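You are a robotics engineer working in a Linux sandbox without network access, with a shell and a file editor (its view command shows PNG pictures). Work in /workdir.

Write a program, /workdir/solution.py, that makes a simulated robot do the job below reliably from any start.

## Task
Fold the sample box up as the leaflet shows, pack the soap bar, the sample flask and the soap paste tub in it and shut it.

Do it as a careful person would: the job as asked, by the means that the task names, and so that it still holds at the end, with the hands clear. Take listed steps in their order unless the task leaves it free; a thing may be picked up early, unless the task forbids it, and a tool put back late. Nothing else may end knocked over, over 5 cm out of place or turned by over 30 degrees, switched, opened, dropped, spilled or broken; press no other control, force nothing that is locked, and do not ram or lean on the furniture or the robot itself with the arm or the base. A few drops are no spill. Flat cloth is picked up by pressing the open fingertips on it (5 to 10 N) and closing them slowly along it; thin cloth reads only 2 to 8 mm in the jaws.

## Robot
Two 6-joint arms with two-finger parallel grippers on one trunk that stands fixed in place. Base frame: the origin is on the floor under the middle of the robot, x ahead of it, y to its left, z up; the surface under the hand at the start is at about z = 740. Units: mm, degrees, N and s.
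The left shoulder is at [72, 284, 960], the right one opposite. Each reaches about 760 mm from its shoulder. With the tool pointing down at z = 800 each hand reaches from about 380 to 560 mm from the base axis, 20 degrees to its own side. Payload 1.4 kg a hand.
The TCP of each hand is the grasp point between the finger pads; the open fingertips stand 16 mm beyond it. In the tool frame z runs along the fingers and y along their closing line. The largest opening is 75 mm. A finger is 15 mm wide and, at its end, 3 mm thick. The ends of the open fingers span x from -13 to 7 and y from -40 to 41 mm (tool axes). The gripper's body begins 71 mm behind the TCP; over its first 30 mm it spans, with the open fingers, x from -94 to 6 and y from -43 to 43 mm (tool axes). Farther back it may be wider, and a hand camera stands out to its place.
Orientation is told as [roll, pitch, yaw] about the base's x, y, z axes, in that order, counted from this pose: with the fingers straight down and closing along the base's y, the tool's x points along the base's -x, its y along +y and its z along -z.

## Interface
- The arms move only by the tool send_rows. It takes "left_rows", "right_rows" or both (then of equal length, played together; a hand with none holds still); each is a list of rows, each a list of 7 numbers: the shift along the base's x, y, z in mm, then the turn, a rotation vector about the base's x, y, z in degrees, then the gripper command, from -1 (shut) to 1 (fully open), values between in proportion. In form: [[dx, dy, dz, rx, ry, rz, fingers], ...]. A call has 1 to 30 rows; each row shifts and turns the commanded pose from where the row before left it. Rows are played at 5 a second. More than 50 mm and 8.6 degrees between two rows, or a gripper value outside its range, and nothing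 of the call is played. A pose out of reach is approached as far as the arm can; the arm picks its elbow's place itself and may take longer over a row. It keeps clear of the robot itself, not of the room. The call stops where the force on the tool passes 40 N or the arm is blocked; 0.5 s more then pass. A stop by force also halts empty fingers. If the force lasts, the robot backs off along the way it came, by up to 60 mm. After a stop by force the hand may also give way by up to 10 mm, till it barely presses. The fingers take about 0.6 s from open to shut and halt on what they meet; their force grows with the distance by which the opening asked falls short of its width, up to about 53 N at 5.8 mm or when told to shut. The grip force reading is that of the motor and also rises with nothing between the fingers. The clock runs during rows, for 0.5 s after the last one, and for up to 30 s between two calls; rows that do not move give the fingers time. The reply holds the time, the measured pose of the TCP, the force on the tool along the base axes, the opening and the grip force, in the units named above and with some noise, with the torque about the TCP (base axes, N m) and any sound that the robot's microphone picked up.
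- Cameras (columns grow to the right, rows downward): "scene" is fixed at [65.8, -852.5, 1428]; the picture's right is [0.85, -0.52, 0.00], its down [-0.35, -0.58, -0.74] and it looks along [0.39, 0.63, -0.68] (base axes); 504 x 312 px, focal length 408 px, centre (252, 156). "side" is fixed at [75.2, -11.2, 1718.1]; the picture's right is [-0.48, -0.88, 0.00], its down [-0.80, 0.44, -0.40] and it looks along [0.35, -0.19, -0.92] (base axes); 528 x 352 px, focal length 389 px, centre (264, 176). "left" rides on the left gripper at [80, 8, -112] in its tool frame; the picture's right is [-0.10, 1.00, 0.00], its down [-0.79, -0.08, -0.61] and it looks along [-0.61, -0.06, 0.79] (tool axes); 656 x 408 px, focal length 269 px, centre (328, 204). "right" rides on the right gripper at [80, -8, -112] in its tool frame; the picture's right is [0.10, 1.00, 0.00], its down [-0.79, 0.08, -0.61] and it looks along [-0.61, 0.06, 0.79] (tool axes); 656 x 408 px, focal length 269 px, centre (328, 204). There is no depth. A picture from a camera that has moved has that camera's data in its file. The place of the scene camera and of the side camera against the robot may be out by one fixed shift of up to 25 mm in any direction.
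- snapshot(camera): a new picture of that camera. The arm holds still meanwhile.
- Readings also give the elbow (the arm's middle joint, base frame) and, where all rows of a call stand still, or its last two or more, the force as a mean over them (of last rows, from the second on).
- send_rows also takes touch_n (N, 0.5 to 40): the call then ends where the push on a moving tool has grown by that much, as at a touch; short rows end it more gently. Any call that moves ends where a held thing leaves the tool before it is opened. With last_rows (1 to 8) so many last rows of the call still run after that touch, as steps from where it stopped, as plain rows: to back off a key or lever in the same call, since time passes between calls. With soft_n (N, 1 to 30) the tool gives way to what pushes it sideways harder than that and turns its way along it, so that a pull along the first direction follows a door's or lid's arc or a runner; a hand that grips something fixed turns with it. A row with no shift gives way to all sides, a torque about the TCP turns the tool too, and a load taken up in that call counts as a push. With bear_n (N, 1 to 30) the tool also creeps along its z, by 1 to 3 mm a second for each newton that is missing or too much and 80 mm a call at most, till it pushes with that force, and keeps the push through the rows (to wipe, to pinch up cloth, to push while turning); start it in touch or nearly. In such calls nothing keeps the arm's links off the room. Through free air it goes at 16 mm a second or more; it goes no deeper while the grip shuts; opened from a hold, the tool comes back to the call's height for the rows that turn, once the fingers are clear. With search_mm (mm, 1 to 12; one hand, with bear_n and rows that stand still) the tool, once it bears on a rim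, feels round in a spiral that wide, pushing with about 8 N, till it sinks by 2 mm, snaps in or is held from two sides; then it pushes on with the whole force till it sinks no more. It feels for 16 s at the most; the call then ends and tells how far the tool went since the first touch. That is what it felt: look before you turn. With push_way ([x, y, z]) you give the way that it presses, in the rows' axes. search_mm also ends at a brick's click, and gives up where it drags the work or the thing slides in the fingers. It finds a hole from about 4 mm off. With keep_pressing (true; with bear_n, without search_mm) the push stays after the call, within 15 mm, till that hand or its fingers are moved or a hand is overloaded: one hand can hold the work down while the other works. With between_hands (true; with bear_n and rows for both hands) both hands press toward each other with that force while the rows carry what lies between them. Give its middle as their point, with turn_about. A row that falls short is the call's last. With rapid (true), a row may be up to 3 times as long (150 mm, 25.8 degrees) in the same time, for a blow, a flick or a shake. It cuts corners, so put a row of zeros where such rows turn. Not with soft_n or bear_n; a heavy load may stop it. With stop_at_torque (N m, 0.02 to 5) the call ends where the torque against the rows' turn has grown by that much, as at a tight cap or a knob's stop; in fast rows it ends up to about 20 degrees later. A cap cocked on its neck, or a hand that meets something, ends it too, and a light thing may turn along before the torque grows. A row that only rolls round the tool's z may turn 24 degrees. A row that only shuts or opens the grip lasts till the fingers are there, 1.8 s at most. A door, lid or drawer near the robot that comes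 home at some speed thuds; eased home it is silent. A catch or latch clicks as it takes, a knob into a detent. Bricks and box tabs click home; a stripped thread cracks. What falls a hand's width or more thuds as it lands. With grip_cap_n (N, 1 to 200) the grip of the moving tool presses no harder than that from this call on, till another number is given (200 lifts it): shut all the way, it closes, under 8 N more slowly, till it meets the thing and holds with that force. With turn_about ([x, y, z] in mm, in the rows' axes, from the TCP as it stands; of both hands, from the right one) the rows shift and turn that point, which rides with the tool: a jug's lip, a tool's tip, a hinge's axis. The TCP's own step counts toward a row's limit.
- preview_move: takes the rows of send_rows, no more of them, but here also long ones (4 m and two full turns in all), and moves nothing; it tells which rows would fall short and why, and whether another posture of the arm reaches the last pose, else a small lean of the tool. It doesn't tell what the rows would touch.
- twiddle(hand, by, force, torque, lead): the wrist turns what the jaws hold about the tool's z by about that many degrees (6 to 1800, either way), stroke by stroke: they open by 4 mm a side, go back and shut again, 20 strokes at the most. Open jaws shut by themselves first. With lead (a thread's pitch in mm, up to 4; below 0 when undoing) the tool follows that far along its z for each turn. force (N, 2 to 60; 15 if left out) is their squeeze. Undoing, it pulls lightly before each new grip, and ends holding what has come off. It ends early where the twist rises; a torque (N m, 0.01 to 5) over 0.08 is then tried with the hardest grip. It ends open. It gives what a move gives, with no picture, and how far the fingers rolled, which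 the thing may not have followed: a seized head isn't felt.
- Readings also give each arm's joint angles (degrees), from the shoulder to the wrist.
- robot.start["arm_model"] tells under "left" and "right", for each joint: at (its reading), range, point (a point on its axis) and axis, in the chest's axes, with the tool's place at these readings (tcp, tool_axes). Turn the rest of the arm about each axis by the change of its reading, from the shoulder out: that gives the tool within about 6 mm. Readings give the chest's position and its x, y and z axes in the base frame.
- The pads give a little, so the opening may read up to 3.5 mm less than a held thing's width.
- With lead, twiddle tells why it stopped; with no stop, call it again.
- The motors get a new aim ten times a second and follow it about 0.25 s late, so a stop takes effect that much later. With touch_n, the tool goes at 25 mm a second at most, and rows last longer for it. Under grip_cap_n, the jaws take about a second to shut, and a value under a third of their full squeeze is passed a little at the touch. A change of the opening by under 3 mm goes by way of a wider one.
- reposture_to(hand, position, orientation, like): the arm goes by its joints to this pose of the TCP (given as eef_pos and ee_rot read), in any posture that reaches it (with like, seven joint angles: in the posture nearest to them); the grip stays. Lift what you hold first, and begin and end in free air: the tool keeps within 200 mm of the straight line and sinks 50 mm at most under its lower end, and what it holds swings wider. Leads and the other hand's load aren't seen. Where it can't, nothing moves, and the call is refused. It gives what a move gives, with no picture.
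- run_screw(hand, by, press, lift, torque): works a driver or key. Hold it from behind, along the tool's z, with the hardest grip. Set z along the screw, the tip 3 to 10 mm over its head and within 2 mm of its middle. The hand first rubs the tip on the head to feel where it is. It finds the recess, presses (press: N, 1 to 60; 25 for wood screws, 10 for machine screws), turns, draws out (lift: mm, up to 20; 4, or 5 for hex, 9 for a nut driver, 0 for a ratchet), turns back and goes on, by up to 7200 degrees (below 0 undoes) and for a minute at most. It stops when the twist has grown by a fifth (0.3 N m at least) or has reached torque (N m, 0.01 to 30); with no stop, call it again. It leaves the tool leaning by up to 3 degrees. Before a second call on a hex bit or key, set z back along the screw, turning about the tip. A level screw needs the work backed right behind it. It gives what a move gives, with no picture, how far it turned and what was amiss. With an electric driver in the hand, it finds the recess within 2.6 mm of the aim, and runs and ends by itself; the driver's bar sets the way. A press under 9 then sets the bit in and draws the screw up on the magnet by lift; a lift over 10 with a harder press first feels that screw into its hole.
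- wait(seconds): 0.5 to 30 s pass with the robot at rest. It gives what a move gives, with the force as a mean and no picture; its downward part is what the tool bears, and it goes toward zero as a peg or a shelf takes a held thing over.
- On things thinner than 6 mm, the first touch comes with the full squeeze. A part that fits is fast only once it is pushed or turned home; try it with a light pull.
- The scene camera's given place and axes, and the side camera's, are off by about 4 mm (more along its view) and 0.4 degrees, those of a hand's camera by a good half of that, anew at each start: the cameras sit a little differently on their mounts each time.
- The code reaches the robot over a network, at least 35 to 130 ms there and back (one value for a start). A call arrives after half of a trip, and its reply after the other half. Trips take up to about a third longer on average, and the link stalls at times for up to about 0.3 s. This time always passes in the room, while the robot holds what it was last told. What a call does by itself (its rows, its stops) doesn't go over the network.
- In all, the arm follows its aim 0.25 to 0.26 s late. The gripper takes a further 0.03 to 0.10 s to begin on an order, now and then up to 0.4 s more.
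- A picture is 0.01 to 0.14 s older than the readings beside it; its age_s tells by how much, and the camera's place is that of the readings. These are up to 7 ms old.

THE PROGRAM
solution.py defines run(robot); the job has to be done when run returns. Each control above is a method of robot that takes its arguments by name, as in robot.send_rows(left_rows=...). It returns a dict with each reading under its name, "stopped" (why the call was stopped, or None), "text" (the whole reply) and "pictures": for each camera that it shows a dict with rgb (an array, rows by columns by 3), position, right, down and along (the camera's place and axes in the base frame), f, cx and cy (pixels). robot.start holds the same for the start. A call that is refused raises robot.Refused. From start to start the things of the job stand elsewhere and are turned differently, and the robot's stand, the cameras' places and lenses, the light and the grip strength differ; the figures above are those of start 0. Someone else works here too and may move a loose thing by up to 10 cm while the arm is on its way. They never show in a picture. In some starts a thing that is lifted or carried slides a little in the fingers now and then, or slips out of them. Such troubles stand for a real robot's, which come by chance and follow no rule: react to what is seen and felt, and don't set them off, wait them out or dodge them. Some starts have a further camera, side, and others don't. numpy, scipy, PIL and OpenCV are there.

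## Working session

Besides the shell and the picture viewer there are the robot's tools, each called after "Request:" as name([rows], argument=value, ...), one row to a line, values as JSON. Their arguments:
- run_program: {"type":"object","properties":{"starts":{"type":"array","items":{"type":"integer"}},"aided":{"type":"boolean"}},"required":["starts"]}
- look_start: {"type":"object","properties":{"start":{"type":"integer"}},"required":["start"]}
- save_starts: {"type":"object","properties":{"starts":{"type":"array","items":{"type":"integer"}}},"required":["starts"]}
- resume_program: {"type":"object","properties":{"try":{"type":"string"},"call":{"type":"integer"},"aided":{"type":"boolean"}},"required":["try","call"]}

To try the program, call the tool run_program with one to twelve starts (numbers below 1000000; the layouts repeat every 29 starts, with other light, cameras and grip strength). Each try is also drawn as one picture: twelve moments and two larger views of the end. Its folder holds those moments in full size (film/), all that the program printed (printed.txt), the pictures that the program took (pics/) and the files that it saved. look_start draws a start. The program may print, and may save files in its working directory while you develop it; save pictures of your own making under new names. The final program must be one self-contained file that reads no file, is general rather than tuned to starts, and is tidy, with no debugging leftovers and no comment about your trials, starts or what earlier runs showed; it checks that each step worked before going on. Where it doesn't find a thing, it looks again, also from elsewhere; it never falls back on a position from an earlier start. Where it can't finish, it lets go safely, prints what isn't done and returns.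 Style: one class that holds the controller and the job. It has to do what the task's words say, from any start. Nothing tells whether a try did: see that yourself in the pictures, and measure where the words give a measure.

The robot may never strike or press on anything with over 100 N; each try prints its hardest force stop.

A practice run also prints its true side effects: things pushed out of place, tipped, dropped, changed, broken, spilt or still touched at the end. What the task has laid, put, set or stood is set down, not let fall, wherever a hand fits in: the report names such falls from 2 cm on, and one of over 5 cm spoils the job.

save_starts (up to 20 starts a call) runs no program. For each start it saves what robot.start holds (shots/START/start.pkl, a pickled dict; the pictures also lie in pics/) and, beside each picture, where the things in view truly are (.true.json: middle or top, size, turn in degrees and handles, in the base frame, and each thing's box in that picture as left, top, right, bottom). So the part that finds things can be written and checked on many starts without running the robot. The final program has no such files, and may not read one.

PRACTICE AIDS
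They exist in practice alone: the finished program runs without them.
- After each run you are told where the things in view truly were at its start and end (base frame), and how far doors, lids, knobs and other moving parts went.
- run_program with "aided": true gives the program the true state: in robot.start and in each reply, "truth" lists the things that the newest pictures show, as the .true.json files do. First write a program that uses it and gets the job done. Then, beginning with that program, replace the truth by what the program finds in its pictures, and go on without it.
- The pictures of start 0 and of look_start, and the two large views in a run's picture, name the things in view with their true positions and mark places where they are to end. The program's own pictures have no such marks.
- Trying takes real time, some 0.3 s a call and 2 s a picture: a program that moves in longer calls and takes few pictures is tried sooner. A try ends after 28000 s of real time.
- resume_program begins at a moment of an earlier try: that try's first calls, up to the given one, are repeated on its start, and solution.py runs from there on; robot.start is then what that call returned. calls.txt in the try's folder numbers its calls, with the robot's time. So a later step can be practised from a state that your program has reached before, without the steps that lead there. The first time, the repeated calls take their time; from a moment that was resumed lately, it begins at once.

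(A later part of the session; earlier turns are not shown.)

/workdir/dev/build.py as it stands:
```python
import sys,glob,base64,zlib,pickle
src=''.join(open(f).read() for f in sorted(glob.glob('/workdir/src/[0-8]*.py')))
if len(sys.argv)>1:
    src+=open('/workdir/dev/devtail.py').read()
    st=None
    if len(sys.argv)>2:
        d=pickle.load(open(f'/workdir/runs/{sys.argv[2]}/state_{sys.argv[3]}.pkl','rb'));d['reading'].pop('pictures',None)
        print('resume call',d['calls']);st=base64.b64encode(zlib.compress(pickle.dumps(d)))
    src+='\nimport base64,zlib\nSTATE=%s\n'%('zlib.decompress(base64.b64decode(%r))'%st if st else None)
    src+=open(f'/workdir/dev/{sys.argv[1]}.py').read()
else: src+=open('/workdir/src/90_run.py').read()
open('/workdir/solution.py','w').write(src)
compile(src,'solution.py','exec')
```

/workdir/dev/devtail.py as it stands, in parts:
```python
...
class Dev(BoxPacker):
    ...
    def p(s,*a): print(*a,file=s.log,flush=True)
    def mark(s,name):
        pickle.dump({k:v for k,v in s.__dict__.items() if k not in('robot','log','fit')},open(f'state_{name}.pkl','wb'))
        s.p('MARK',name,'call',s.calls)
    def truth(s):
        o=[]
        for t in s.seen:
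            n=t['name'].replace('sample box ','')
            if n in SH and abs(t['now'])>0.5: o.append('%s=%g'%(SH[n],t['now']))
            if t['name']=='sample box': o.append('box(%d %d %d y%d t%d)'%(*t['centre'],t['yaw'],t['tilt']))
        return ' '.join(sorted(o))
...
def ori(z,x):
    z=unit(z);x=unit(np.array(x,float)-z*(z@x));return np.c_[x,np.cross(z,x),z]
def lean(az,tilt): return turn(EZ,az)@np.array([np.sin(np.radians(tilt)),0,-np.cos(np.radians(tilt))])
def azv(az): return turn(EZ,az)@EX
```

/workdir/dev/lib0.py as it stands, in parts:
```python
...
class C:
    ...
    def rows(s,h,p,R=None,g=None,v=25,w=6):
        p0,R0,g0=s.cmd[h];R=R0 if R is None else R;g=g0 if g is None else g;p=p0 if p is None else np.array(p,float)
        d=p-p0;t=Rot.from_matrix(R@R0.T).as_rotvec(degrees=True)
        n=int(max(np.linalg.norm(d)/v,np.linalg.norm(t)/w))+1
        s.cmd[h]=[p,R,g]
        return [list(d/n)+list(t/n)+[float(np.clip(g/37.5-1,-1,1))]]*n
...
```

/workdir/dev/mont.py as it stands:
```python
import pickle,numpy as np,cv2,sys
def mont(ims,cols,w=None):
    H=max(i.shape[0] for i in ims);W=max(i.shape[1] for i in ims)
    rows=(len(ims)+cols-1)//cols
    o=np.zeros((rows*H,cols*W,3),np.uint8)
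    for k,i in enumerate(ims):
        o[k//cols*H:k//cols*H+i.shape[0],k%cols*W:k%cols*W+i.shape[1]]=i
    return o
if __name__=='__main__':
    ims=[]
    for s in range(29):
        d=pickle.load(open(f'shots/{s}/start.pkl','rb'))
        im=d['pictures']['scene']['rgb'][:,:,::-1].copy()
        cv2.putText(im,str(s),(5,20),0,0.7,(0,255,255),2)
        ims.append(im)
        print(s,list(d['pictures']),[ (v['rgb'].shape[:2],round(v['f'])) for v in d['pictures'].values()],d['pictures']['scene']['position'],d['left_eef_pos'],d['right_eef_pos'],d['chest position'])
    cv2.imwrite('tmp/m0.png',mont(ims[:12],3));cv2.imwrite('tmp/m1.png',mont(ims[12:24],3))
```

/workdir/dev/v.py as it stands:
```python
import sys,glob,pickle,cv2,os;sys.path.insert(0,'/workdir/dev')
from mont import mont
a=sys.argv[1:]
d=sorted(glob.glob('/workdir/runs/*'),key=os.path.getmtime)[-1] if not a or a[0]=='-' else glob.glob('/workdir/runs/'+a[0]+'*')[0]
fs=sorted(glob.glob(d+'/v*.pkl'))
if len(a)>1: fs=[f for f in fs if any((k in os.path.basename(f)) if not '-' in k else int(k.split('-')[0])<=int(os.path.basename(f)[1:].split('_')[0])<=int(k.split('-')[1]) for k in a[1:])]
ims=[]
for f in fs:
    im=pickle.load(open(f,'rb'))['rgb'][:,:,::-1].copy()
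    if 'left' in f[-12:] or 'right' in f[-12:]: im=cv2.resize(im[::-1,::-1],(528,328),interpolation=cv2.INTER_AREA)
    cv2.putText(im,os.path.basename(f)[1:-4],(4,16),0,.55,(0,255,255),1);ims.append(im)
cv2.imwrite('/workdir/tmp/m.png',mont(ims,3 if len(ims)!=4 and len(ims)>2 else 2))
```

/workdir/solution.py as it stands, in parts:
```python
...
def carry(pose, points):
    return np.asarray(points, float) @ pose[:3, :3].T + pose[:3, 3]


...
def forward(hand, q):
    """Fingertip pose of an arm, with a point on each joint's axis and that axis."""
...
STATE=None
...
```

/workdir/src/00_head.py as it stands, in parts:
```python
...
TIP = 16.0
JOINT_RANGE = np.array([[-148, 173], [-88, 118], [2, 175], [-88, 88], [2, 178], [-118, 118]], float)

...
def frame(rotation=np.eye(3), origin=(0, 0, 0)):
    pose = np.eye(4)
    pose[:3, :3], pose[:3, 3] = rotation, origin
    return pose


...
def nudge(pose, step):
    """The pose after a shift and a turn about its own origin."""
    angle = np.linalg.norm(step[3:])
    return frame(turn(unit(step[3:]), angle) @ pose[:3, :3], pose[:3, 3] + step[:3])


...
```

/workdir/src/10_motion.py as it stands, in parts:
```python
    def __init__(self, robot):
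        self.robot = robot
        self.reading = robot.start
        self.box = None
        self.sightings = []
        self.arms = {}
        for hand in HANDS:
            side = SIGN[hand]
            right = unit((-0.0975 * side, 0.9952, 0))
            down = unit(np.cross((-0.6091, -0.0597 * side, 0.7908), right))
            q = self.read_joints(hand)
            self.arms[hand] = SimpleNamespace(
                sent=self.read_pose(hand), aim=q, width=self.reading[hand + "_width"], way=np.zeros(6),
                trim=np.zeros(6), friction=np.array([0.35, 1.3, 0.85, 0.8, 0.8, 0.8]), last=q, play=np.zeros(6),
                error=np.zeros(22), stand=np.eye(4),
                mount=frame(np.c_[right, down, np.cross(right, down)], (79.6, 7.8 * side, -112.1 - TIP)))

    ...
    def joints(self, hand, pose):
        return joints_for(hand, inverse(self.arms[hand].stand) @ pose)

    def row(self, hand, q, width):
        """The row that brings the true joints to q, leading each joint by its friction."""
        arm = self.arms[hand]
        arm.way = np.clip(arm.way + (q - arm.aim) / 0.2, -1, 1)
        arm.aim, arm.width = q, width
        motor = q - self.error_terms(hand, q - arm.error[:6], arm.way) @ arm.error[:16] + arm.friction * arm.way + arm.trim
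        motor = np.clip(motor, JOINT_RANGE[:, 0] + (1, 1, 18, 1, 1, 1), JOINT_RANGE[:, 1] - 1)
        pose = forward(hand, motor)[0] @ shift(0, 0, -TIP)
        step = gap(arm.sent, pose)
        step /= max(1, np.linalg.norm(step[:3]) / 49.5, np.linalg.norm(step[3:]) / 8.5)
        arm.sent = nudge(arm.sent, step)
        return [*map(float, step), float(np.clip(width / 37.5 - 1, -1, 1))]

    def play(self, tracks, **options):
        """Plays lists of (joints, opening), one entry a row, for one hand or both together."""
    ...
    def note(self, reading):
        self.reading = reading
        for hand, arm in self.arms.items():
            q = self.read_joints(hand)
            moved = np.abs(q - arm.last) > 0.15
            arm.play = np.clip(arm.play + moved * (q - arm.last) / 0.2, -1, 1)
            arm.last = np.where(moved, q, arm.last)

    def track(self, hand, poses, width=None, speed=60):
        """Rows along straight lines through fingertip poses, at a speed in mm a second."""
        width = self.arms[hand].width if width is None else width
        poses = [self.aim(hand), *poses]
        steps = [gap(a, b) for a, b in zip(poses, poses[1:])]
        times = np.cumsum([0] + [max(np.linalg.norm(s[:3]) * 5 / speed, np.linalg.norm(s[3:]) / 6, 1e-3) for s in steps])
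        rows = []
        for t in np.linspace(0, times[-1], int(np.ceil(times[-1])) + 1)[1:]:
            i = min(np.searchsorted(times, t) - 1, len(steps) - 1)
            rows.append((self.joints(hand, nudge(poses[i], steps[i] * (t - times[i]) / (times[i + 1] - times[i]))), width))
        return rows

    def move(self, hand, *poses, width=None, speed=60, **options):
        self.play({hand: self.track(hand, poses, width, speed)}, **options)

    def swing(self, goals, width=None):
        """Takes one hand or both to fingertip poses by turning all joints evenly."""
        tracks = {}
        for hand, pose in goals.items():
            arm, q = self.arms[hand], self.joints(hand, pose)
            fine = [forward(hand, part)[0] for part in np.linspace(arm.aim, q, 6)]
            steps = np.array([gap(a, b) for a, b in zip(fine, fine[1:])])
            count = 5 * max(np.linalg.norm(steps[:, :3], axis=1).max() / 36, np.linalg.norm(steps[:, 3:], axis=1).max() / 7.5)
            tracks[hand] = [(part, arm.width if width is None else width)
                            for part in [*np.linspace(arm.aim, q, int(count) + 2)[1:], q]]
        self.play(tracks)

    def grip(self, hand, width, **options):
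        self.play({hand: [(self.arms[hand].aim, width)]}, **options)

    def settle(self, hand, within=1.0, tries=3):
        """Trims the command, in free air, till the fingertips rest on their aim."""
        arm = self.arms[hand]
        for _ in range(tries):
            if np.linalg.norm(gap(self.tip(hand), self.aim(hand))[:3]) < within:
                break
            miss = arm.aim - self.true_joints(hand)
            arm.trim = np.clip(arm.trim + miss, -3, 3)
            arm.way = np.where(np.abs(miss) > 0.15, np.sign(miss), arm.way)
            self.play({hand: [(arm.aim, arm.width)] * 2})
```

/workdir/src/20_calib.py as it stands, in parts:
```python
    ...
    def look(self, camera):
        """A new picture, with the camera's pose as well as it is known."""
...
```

```bash
cd /workdir; dev/l | grep calib | tail -1; dev/l cal | sed 's/box(.*)//' | head -26; python3 - <<'E'
import sys,glob;sys.path.insert(0,'/workdir')
from solution import *
np.set_printoptions(precision=2)
D=pickle.load(open('runs/009_start5/D.pkl','rb'));X=[];Y=[]
for F,qc,q,f,t in D:
    pose,pts,ax=forward('right',q);tcp=carry(pose,[0,0,-16])
    Y.append(np.cross(ax,tcp-pts)@f/1000+ax@t);X.append(np.radians(q-qc))
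X=np.array(X);Y=np.array(Y)
for sl in (slice(0,14),slice(14,28)): print([(np.polyfit(X[sl,j],Y[sl,j],1).round(1).tolist(),round(float(np.corrcoef(X[sl,j],Y[sl,j])[0,1]),2)) for j in range(6)])
E
```

```text
  calib [458.9 -94.5   1.8] rms 0.76 [0.  0.4 0.6 0.3 0.6 2. ] [ 0.   0.2 -0.1 -2.9  0.2  0.2]
/workdir/runs/009_start5
24 45.9 R aim[ -47 -244   65] e[-1.5  3.7 -3.2] F[-4  0  1] w0  
25 47.6 R aim[ -47 -244    5] e[-3.   3.4 -0.4] F[ 1 -1  1] w0  
26 48.6 R aim[ -47 -244    5] e[ 1.  -3.7 -1.1] F[0 0 2] w0  
27 49.6 R aim[ -47 -244    5] e[1.3 1.  0.8] F[-4  0  1] w0  
28 50.5 R aim[ -47 -244    5] e[-0.2  0.6 -0.4] F[0 0 2] w0  
29 51.3 R aim[ -47 -244    3] e[0.2 0.6 1.1] F[0 0 2] w0  
30 52.0 R aim[ -47 -244    1] e[-0.5  0.7 -0.2] F[0 0 2] w0  
31 52.8 R aim[ -47 -244   -1] e[0.2 0.2 1.2] F[-1  0  2] w0  
32 53.5 R aim[ -47 -244   -3] e[0.4 0.2 3. ] F[ 1 -1  5] w0  
33 54.9 R aim[ -47 -244   -3] e[0.8 0.2 3.1] F[-1  2  8] w0  
[ 0.8 -1.4 -6.3] [-1.4, 1.8, 7.6] [0.03, -0.02, -0.08]
34 56.3 R aim[ -47 -244   -3] e[-1.   1.7  2.8] F[ 3 -2 14] w0  
[ -2.9   1.9 -13.3] [2.9, -1.6, 13.5] [0.01, -0.13, -0.04]
35 57.6 R aim[ -47 -244   -3] e[0.7 1.3 2.6] F[-2  0 11] w0  
[  0.6   1.4 -10.3] [-2.2, -0.5, 10.6] [-0.03, -0.18, -0.03]
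36 59.0 R aim[ -47 -244   -3] e[1.2 1.4 2.8] F[-2 -1  6] w0  
[ 2.6  1.9 -6. ] [-2.3, -0.9, 6.4] [-0.01, -0.09, -0.05]
37 60.4 R aim[ -47 -244   -3] e[ 0.8 -0.3  2.5] F[-4  3 10] w0  
[  2.1  -2.8 -11.8] [-4.3, 2.4, 10.0] [0.04, -0.06, -0.03]
38 61.7 R aim[ -47 -244   -3] e[-0.8  1.3  2.7] F[ 1 -1 10] w0  
[ -1.9   2.2 -10.3] [1.2, -0.7, 10.4] [-0.06, -0.21, -0.01]
39 63.1 R aim[ -47 -244   -3] e[0.  0.5 3.1] F[2 1 7] w0  
[-1.2 -0.5 -6.2] [2.2, 1.2, 6.7] [-0.03, -0.1, -0.03]
40 64.4 R aim[ -47 -244   -3] e[-0.7  1.1  2.8] F[ 5 -1 12] w0  
[ -2.3   1.  -11.2] [5.2, -0.4, 12.5] [-0.02, -0.13, -0.02]
[([74.9, 0.1], 0.82), ([70.5, -0.3], 0.92), ([88.1, 0.5], 0.84), ([13.8, -0.2], 0.94), ([8.4, -0.0], 0.94), ([9.6, -0.0], 0.91)]
[([79.0, 0.1], 0.9), ([70.2, -0.6], 0.9), ([79.8, 0.0], 0.87), ([7.7, -0.2], 0.83), ([7.7, -0.1], 0.89), ([11.6, -0.0], 0.95)]
```

```bash
cd /workdir
python3 - <<'E'
s=open('src/10_motion.py').read()
s=s.replace("trim=np.zeros(6),","trim=np.zeros(6), push=np.zeros(3),")
s=s.replace('def row(self, hand, q, width):','def row(self, hand, q, width, push):')
s=s.replace("arm.aim, arm.width = q, width\n","""arm.aim, arm.width, arm.push = q, width, push
        tip, points, axes = forward(hand, q)
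        lead = np.degrees(np.cross(axes, tip[:3, 3] - points) @ push / 1000 / STIFFNESS) + arm.friction * arm.way + arm.trim
""").replace("@ arm.error[:16] + arm.friction * arm.way + arm.trim","@ arm.error[:16] + lead")
s=s.replace("def track(self, hand, poses, width=None, speed=60):","def track(self, hand, poses, width=None, speed=60, push=(0, 0, 0)):")
s=s.replace("""            rows.append((self.joints(hand, nudge(poses[i], steps[i] * (t - times[i]) / (times[i + 1] - times[i]))), width))""","""            pose = nudge(poses[i], steps[i] * (t - times[i]) / (times[i + 1] - times[i]))
            rows.append((self.joints(hand, pose), width, np.array(push, float)))""")
s=s.replace("speed=60, **options):\n        self.play({hand: self.track(hand, poses, width, speed)}","speed=60, push=(0, 0, 0), **options):\n        return self.play({hand: self.track(hand, poses, width, speed, push)}")
s=s.replace("arm.width if width is None else width)\n","arm.width if width is None else width, np.zeros(3))\n")
s=s.replace("[(self.arms[hand].aim, width)]","[(self.arms[hand].aim, width, self.arms[hand].push)]").replace("[(arm.aim, arm.width)]","[(arm.aim, arm.width, arm.push)]")
s=s.replace("""            arm.trim = np.clip(arm.trim + miss, -3, 3)
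            arm.way = np.where(np.abs(miss) > 0.15, np.sign(miss), arm.way)
""","""            back = miss * arm.way < -0.1
            arm.trim = np.clip(arm.trim + np.where(back, 0.3, 0.8) * miss, -3, 3)
            arm.way = np.where(np.abs(miss) > 0.1, np.sign(miss), arm.way)
""")
open('src/10_motion.py','w').write(s)
s=open('src/00_head.py').read()
s=s.replace("JOINT_RANGE =","STIFFNESS = np.array([80.0, 80, 80, 10, 10, 10])\nJOINT_RANGE =",1)
open('src/00_head.py','w').write(s)
E
cat > dev/e6.py <<'E'
def run(robot):
    c=Dev(robot,STATE)
    for a in c.arms.values(): a.push=np.zeros(3)
    P=lambda p,R:c.box@frame(R,p);W=lambda f:c.box[:3,:3]@f
    RL=ori(lean(-75,35),azv(100))
    c.swing({'left':P((10,40,60),RL)},0)
    c.move('left',P((10,40,12),RL));c.settle('left',2)
    c.move('left',P((10,40,4),RL));c.move('left',P((10,40,4),RL),push=(0,0,-15))
    RR=ori(lean(0,25),azv(-90));V=-30
    c.swing({'right':P((-150,V,80),RR)},0)
    c.move('right',P((-150,V,8),RR));c.settle('right')
    c.move('right',P((-150,V,1),RR),push=(0,0,-2))
    c.mark('a')
    c.look('right');c.look('scene')
    c.move('right',P((-143,V,1),RR),speed=20,push=W([3,0,-1]))
    c.look('right')
    def arc(a,r): return P((-91.5-r*np.cos(np.radians(a)),V,1+r*np.sin(np.radians(a))),RR)
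    for a in (5,10,20): c.move('right',arc(a,52),speed=20,push=W([2.5,0,1]))
    c.look('right')
    for a in (30,45,60): c.move('right',arc(a,50),speed=20,push=W([1,0,0]))
    c.look('right');c.look('left');c.look('scene')
    c.move('right',P((-160,V,50),RR))
    for i in range(3): c.note(c.robot.wait(seconds=3));c.p(c.truth())
    c.mark('b')
E
python3 dev/build.py e6 009_start5 cal
```

```text
resume call 23
```

Request:
resume_program(try="009_start5", call=23, aided=true)

```text
start 5: the program crashed; ended at 44 s after 0 calls; force stops 0; side effects: none; picture: runs/010_start5/film.png
truly, at the start (base frame, mm): sample box middle [457.0, -90.0, 741.0], turned 2.0 degrees; soap bar middle [541.0, -378.0, 751.0], turned -41.0 degrees; sample box inside top [457.0, -88.0, 743.0], turned 2.0 degrees; sample flask middle [384.0, -492.0, 750.0], turned 165.0 degrees; soap paste tub middle [654.0, -486.0, 750.0], turned -129.0 degrees; sample box left back ear middle [337.0, 11.0, 741.0], turned to 0.0 degrees (shut 90.0, open 0.0); sample box left side middle [341.0, -95.0, 741.0], turned to 0.0 degrees (shut 90.0, open 0.0); sample box left lid wing middle [343.0, 116.0, 741.0], turned to 0.0 degrees (shut 90.0, open 0.0); sample box left front ear middle [345.0, -202.0, 741.0], turned to -0.0 degrees (shut 90.0, open 0.0); sample box back wall middle [453.0, 16.0, 741.0], turned to -0.0 degrees (shut 90.0, open 0.0); sample box lid middle [449.0, 117.0, 741.0], turned to 0.0 degrees (shut 90.0, open 0.0); sample box inner wall middle [463.0, -252.0, 741.0], turned to 0.0 degrees (shut 90.0, open 0.0); sample box wall top middle [462.0, -224.0, 741.0], turned to -0.0 degrees (shut 90.0, open 0.0); sample box front wall middle [461.0, -196.0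, 741.0], turned to -0.0 degrees (shut 90.0, open 0.0); sample box lid flap middle [445.0, 213.0, 741.0], turned to 0.0 degrees (shut 90.0, open 0.0); sample box right back ear middle [569.0, 20.0, 741.0], turned to 0.0 degrees (shut 90.0, open 0.0)
truly, at the end (base frame, mm): sample box middle [457.0, -90.0, 741.0], turned 2.0 degrees; soap bar middle [541.0, -378.0, 751.0], turned -41.0 degrees; sample box inside top [457.0, -88.0, 743.0], turned 2.0 degrees; sample flask middle [384.0, -492.0, 750.0], turned 165.0 degrees; soap paste tub middle [654.0, -486.0, 750.0], turned -129.0 degrees; sample box left front ear middle [345.0, -202.0, 741.0], turned to -0.0 degrees (shut 90.0, open 0.0); sample box lid flap middle [445.0, 213.0, 741.0], turned to 0.0 degrees (shut 90.0, open 0.0); sample box inner wall middle [463.0, -252.0, 741.0], turned to 0.0 degrees (shut 90.0, open 0.0); sample box left lid wing middle [343.0, 116.0, 741.0], turned to 0.0 degrees (shut 90.0, open 0.0); sample box wall top middle [462.0, -224.0, 741.0], turned to -0.0 degrees (shut 90.0, open 0.0); sample box front wall middle [461.0, -196.0, 741.0], turned to -0.0 degrees (shut 90.0, open 0.0); sample box lid middle [449.0, 117.0, 741.0], turned to 0.0 degrees (shut 90.0, open 0.0); sample box left side middle [341.0, -95.0, 741.0], turned to 0.0 degrees (shut 90.0, open 0.0); sample box left back ear middle [337.0, 11.0, 741.0], turned to 0.0 degrees (shut 90.0, open 0.0); sample box right lid wing middle [554.0, 124.0, 741.0], turned to 0.0 degrees (shut 90.0, open 0.0); sample box right front ear middle [577.0, -193.0, 741.0], turned to -0.0 degrees (shut 90.0, open 0.0)
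truly, parts that move: sample box left back ear turns from 90 (shut) to 0 (open) degrees: 0 at the start, 0 to 0 on the way, 0 at the end; sample box left side turns from 90 (shut) to 0 (open) degrees: 0 at the start, 0 to 0 on the way, 0 at the end; sample box left lid wing turns from 90 (shut) to 0 (open) degrees: 0 at the start, 0 to 0 on the way, 0 at the end; sample box left front ear turns from 90 (shut) to 0 (open) degrees: -0 at the start, -0 to -0 on the way, -0 at the end; sample box back wall turns from 90 (shut) to 0 (open) degrees: -0 at the start, -0 to -0 on the way, -0 at the end; sample box lid turns from 90 (shut) to 0 (open) degrees: 0 at the start, 0 to 0 on the way, 0 at the end; sample box inner wall turns from 90 (shut) to 0 (open) degrees: 0 at the start, 0 to 0 on the way, 0 at the end; sample box wall top turns from 90 (shut) to 0 (open) degrees: -0 at the start, -0 to -0 on the way, -0 at the end
Traceback (most recent call last):
  File "solution.py", line 535, in run
    c.swing({'left':P((10,40,60),RL)},0)
    ~~~~~~~^^^^^^^^^^^^^^^^^^^^^^^^^^^^^
  File "solution.py", line 287, in swing
    self.play(tracks)
    ~~~~~~~~~^^^^^^^^
  File "solution.py", line 490, in play
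    m=min(leeway(q) for q,_ in t)
  File "solution.py", line 490, in <genexpr>
    m=min(leeway(q) for q,_ in t)
                        ^^^
ValueError: too many values to unpack (expected 2)
```

```bash
cd /workdir; dev/l; python3 dev/v.py
```

```text
/workdir/runs/010_start5Traceback (most recent call last):
  File "/workdir/dev/v.py", line 12, in <module>
    cv2.imwrite('/workdir/tmp/m.png',mont(ims,3 if len(ims)!=4 and len(ims)>2 else 2))
                                     ~~~~^^^^^^^^^^^^^^^^^^^^^^^^^^^^^^^^^^^^^^^^^^^^
  File "/workdir/dev/mont.py", line 3, in mont
    H=max(i.shape[0] for i in ims);W=max(i.shape[1] for i in ims)
ValueError: max() iterable argument is empty
```

View /workdir/tmp/m.png

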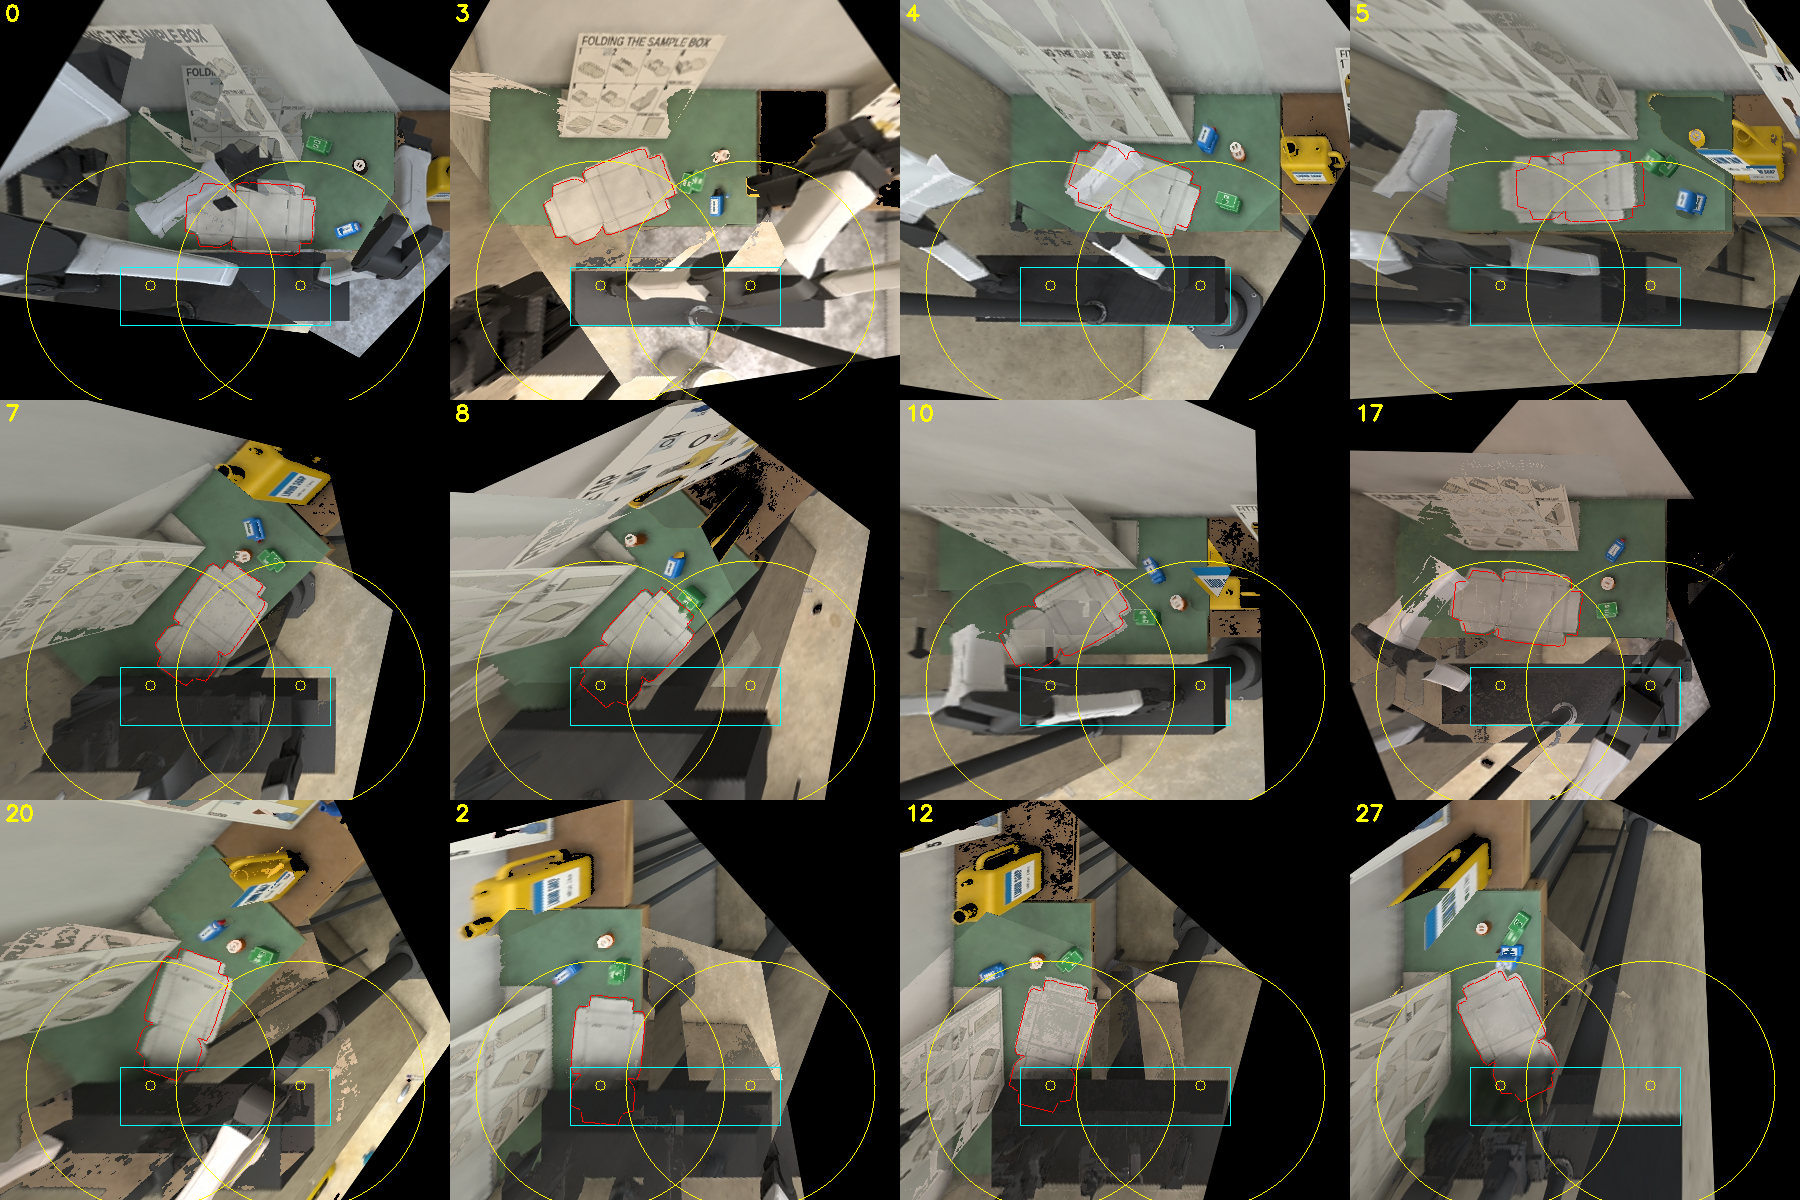

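```bash
cd /workdir; sed -i 's/for q,_ in t/for q,*_ in t/g' dev/devtail.py; sed -i "s/^ims=\[\]/ims=[];import numpy;cv2.imwrite('\/workdir\/tmp\/m.png',numpy.zeros((8,8)))/" dev/v.py; python3 dev/build.py e6 009_start5 cal
```

```text
resume call 23
```

Request:
resume_program(try="009_start5", call=23, aided=true)

```text
start 5: the program ran to its end; ended at 80 s after 29 calls; force stops 0; side effects: sample box is still touched; picture: runs/011_start5/film.png
truly, at the start (base frame, mm): sample box middle [457.0, -90.0, 741.0], turned 2.0 degrees; soap bar middle [541.0, -378.0, 751.0], turned -41.0 degrees; sample box inside top [457.0, -88.0, 743.0], turned 2.0 degrees; sample flask middle [384.0, -492.0, 750.0], turned 165.0 degrees; soap paste tub middle [654.0, -486.0, 750.0], turned -129.0 degrees; sample box left back ear middle [337.0, 11.0, 741.0], turned to 0.0 degrees (shut 90.0, open 0.0); sample box left side middle [341.0, -95.0, 741.0], turned to 0.0 degrees (shut 90.0, open 0.0); sample box left lid wing middle [343.0, 116.0, 741.0], turned to 0.0 degrees (shut 90.0, open 0.0); sample box left front ear middle [345.0, -202.0, 741.0], turned to -0.0 degrees (shut 90.0, open 0.0); sample box back wall middle [453.0, 16.0, 741.0], turned to -0.0 degrees (shut 90.0, open 0.0); sample box lid middle [449.0, 117.0, 741.0], turned to 0.0 degrees (shut 90.0, open 0.0); sample box inner wall middle [463.0, -252.0, 741.0], turned to 0.0 degrees (shut 90.0, open 0.0); sample box wall top middle [462.0, -224.0, 741.0], turned to -0.0 degrees (shut 90.0, open 0.0); sample box front wall middle [461.0, -196.0, 741.0], turned to -0.0 degrees (shut 90.0, open 0.0); sample box lid flap middle [445.0, 213.0, 741.0], turned to 0.0 degrees (shut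 90.0, open 0.0); sample box right back ear middle [569.0, 20.0, 741.0], turned to 0.0 degrees (shut 90.0, open 0.0)
truly, at the end (base frame, mm): sample box middle [457.0, -90.0, 741.0], turned 2.0 degrees; soap bar middle [541.0, -378.0, 751.0], turned -41.0 degrees; sample box inside top [457.0, -88.0, 743.0], turned 2.0 degrees; sample flask middle [384.0, -492.0, 750.0], turned 165.0 degrees; soap paste tub middle [654.0, -486.0, 750.0], turned -129.0 degrees; sample box back wall middle [453.0, 16.0, 741.0], turned to 0.0 degrees (shut 90.0, open 0.0); sample box left side middle [341.0, -95.0, 741.0], turned to 0.0 degrees (shut 90.0, open 0.0); sample box left front ear middle [345.0, -202.0, 742.0], turned to -0.0 degrees (shut 90.0, open 0.0); sample box right side middle [573.0, -86.0, 741.0], turned to 0.0 degrees (shut 90.0, open 0.0); sample box right back ear middle [569.0, 20.0, 742.0], turned to 0.0 degrees (shut 90.0, open 0.0); sample box left back ear middle [337.0, 11.0, 742.0], turned to 0.0 degrees (shut 90.0, open 0.0); sample box front wall middle [461.0, -196.0, 741.0], turned to -0.0 degrees (shut 90.0, open 0.0); sample box lid middle [449.0, 117.0, 742.0], turned to -0.0 degrees (shut 90.0, open 0.0); sample box wall top middle [462.0, -224.0, 742.0], turned to -0.0 degrees (shut 90.0, open 0.0); sample box right front ear middle [577.0, -193.0, 742.0], turned to -0.0 degrees (shut 90.0, open 0.0); sample box right lid wing middle [554.0, 124.0, 741.0], turned to 0.0 degrees (shut 90.0, open 0.0)
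truly, parts that move: sample box left back ear turns from 90 (shut) to 0 (open) degrees: 0 at the start, 0 to 0 on the way, 0 at the end; sample box left side turns from 90 (shut) to 0 (open) degrees: 0 at the start, 0 to 0 on the way, 0 at the end; sample box left lid wing turns from 90 (shut) to 0 (open) degrees: 0 at the start, 0 to 0 on the way, 0 at the end; sample box left front ear turns from 90 (shut) to 0 (open) degrees: -0 at the start, -0 to -0 on the way, -0 at the end; sample box back wall turns from 90 (shut) to 0 (open) degrees: -0 at the start, -0 to -0 on the way, 0 at the end; sample box lid turns from 90 (shut) to 0 (open) degrees: 0 at the start, 0 to 0 on the way, -0 at the end; sample box inner wall turns from 90 (shut) to 0 (open) degrees: 0 at the start, 0 to 0 on the way, -0 at the end; sample box wall top turns from 90 (shut) to 0 (open) degrees: -0 at the start, -0 to -0 on the way, -0 at the end
```

```bash
cd /workdir; dev/l; python3 dev/v.py 2>/dev/null
```

```text
/workdir/runs/011_start5
24 47.5 L aim[10 40 60] e[-7.5  3.  -2.7] F[-4  3  0] w0  box(457 -90 741 y2 t0)
25 48.9 L aim[10 40 12] e[-4.9  0.8 -0.7] F[-1  0  2] w0  box(457 -90 741 y2 t0)
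26 49.8 L aim[10 40 12] e[ 0.1  0.8 -1.2] F[-5  3  2] w0  box(457 -90 741 y2 t0)
27 50.6 L aim[10 40  4] e[ 1.1 -0.2  2.7] F[-2  2  3] w0  box(457 -90 741 y2 t0)
28 51.3 L aim[10 40  4] e[0.4 0.5 1. ] F[ 1 -1 11] w0  box(457 -90 741 y2 t0)
29 54.7 R aim[-150  -30   80] e[-3.6 -0.6 -3.1] F[0 0 2] w0  box(457 -90 741 y2 t0)
30 56.4 R aim[-150  -30    8] e[-5.9 -4.4 -3. ] F[1 0 2] w0  box(457 -90 741 y2 t0)
31 57.5 R aim[-150  -30    8] e[2.6 3.2 2.5] F[ 0  0 -2] w0  box(457 -90 741 y2 t0)
32 58.5 R aim[-150  -30    8] e[-1.6 -1.8 -0.2] F[0 0 3] w0  box(457 -90 741 y2 t0)
33 59.4 R aim[-150  -30    8] e[ 2.4  0.7 -0.3] F[-3 -1  1] w0  box(457 -90 741 y2 t0)
34 60.2 R aim[-150  -30    1] e[-0.8 -1.7 -1.5] F[-1  1  7] w0  box(457 -90 741 y2 t0)
MARK a call 34
35 look right box(457 -90 741 y2 t0)
36 look scene box(457 -90 741 y2 t0)
37 61.3 R aim[-143  -30    1] e[12.   9.2  4.1] F[-2 -1  3] w0  box(457 -90 741 y2 t0)
38 look right box(457 -90 741 y2 t0)
39 62.3 R aim[-143  -30    6] e[17.3 13.3  9.9] F[-1 -1 -3] w0  box(457 -90 741 y2 t0)
40 63.2 R aim[-143  -30   10] e[16.5 11.4  6.9] F[ 0  1 -3] w0  box(457 -90 741 y2 t0)
41 64.4 R aim[-140  -30   19] e[16.9 12.1  7.8] F[ 0  0 -2] w0  box(457 -90 741 y2 t0)
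42 look right box(457 -90 741 y2 t0)
43 65.6 R aim[-135  -30   26] e[7.6 4.8 2.6] F[-1  0 -4] w0  box(457 -90 741 y2 t0)
44 66.9 R aim[-127  -30   36] e[8.6 4.5 3.2] F[ 0  0 -3] w0  box(457 -90 741 y2 t0)
45 68.3 R aim[-117  -30   44] e[8.5 3.3 3.3] F[-1  1 -3] w0  box(457 -90 741 y2 t0)
46 look right box(457 -90 741 y2 t0)
47 look left box(457 -90 741 y2 t0)
48 look scene box(457 -90 741 y2 t0)
49 69.8 R aim[-160  -30   50] e[2.7 1.  0.4] F[ 2  2 -3] w0  box(457 -90 741 y2 t0)
box(457 -90 741 y2 t0)
box(457 -90 741 y2 t0)
box(457 -90 741 y2 t0)
MARK b call 52
```

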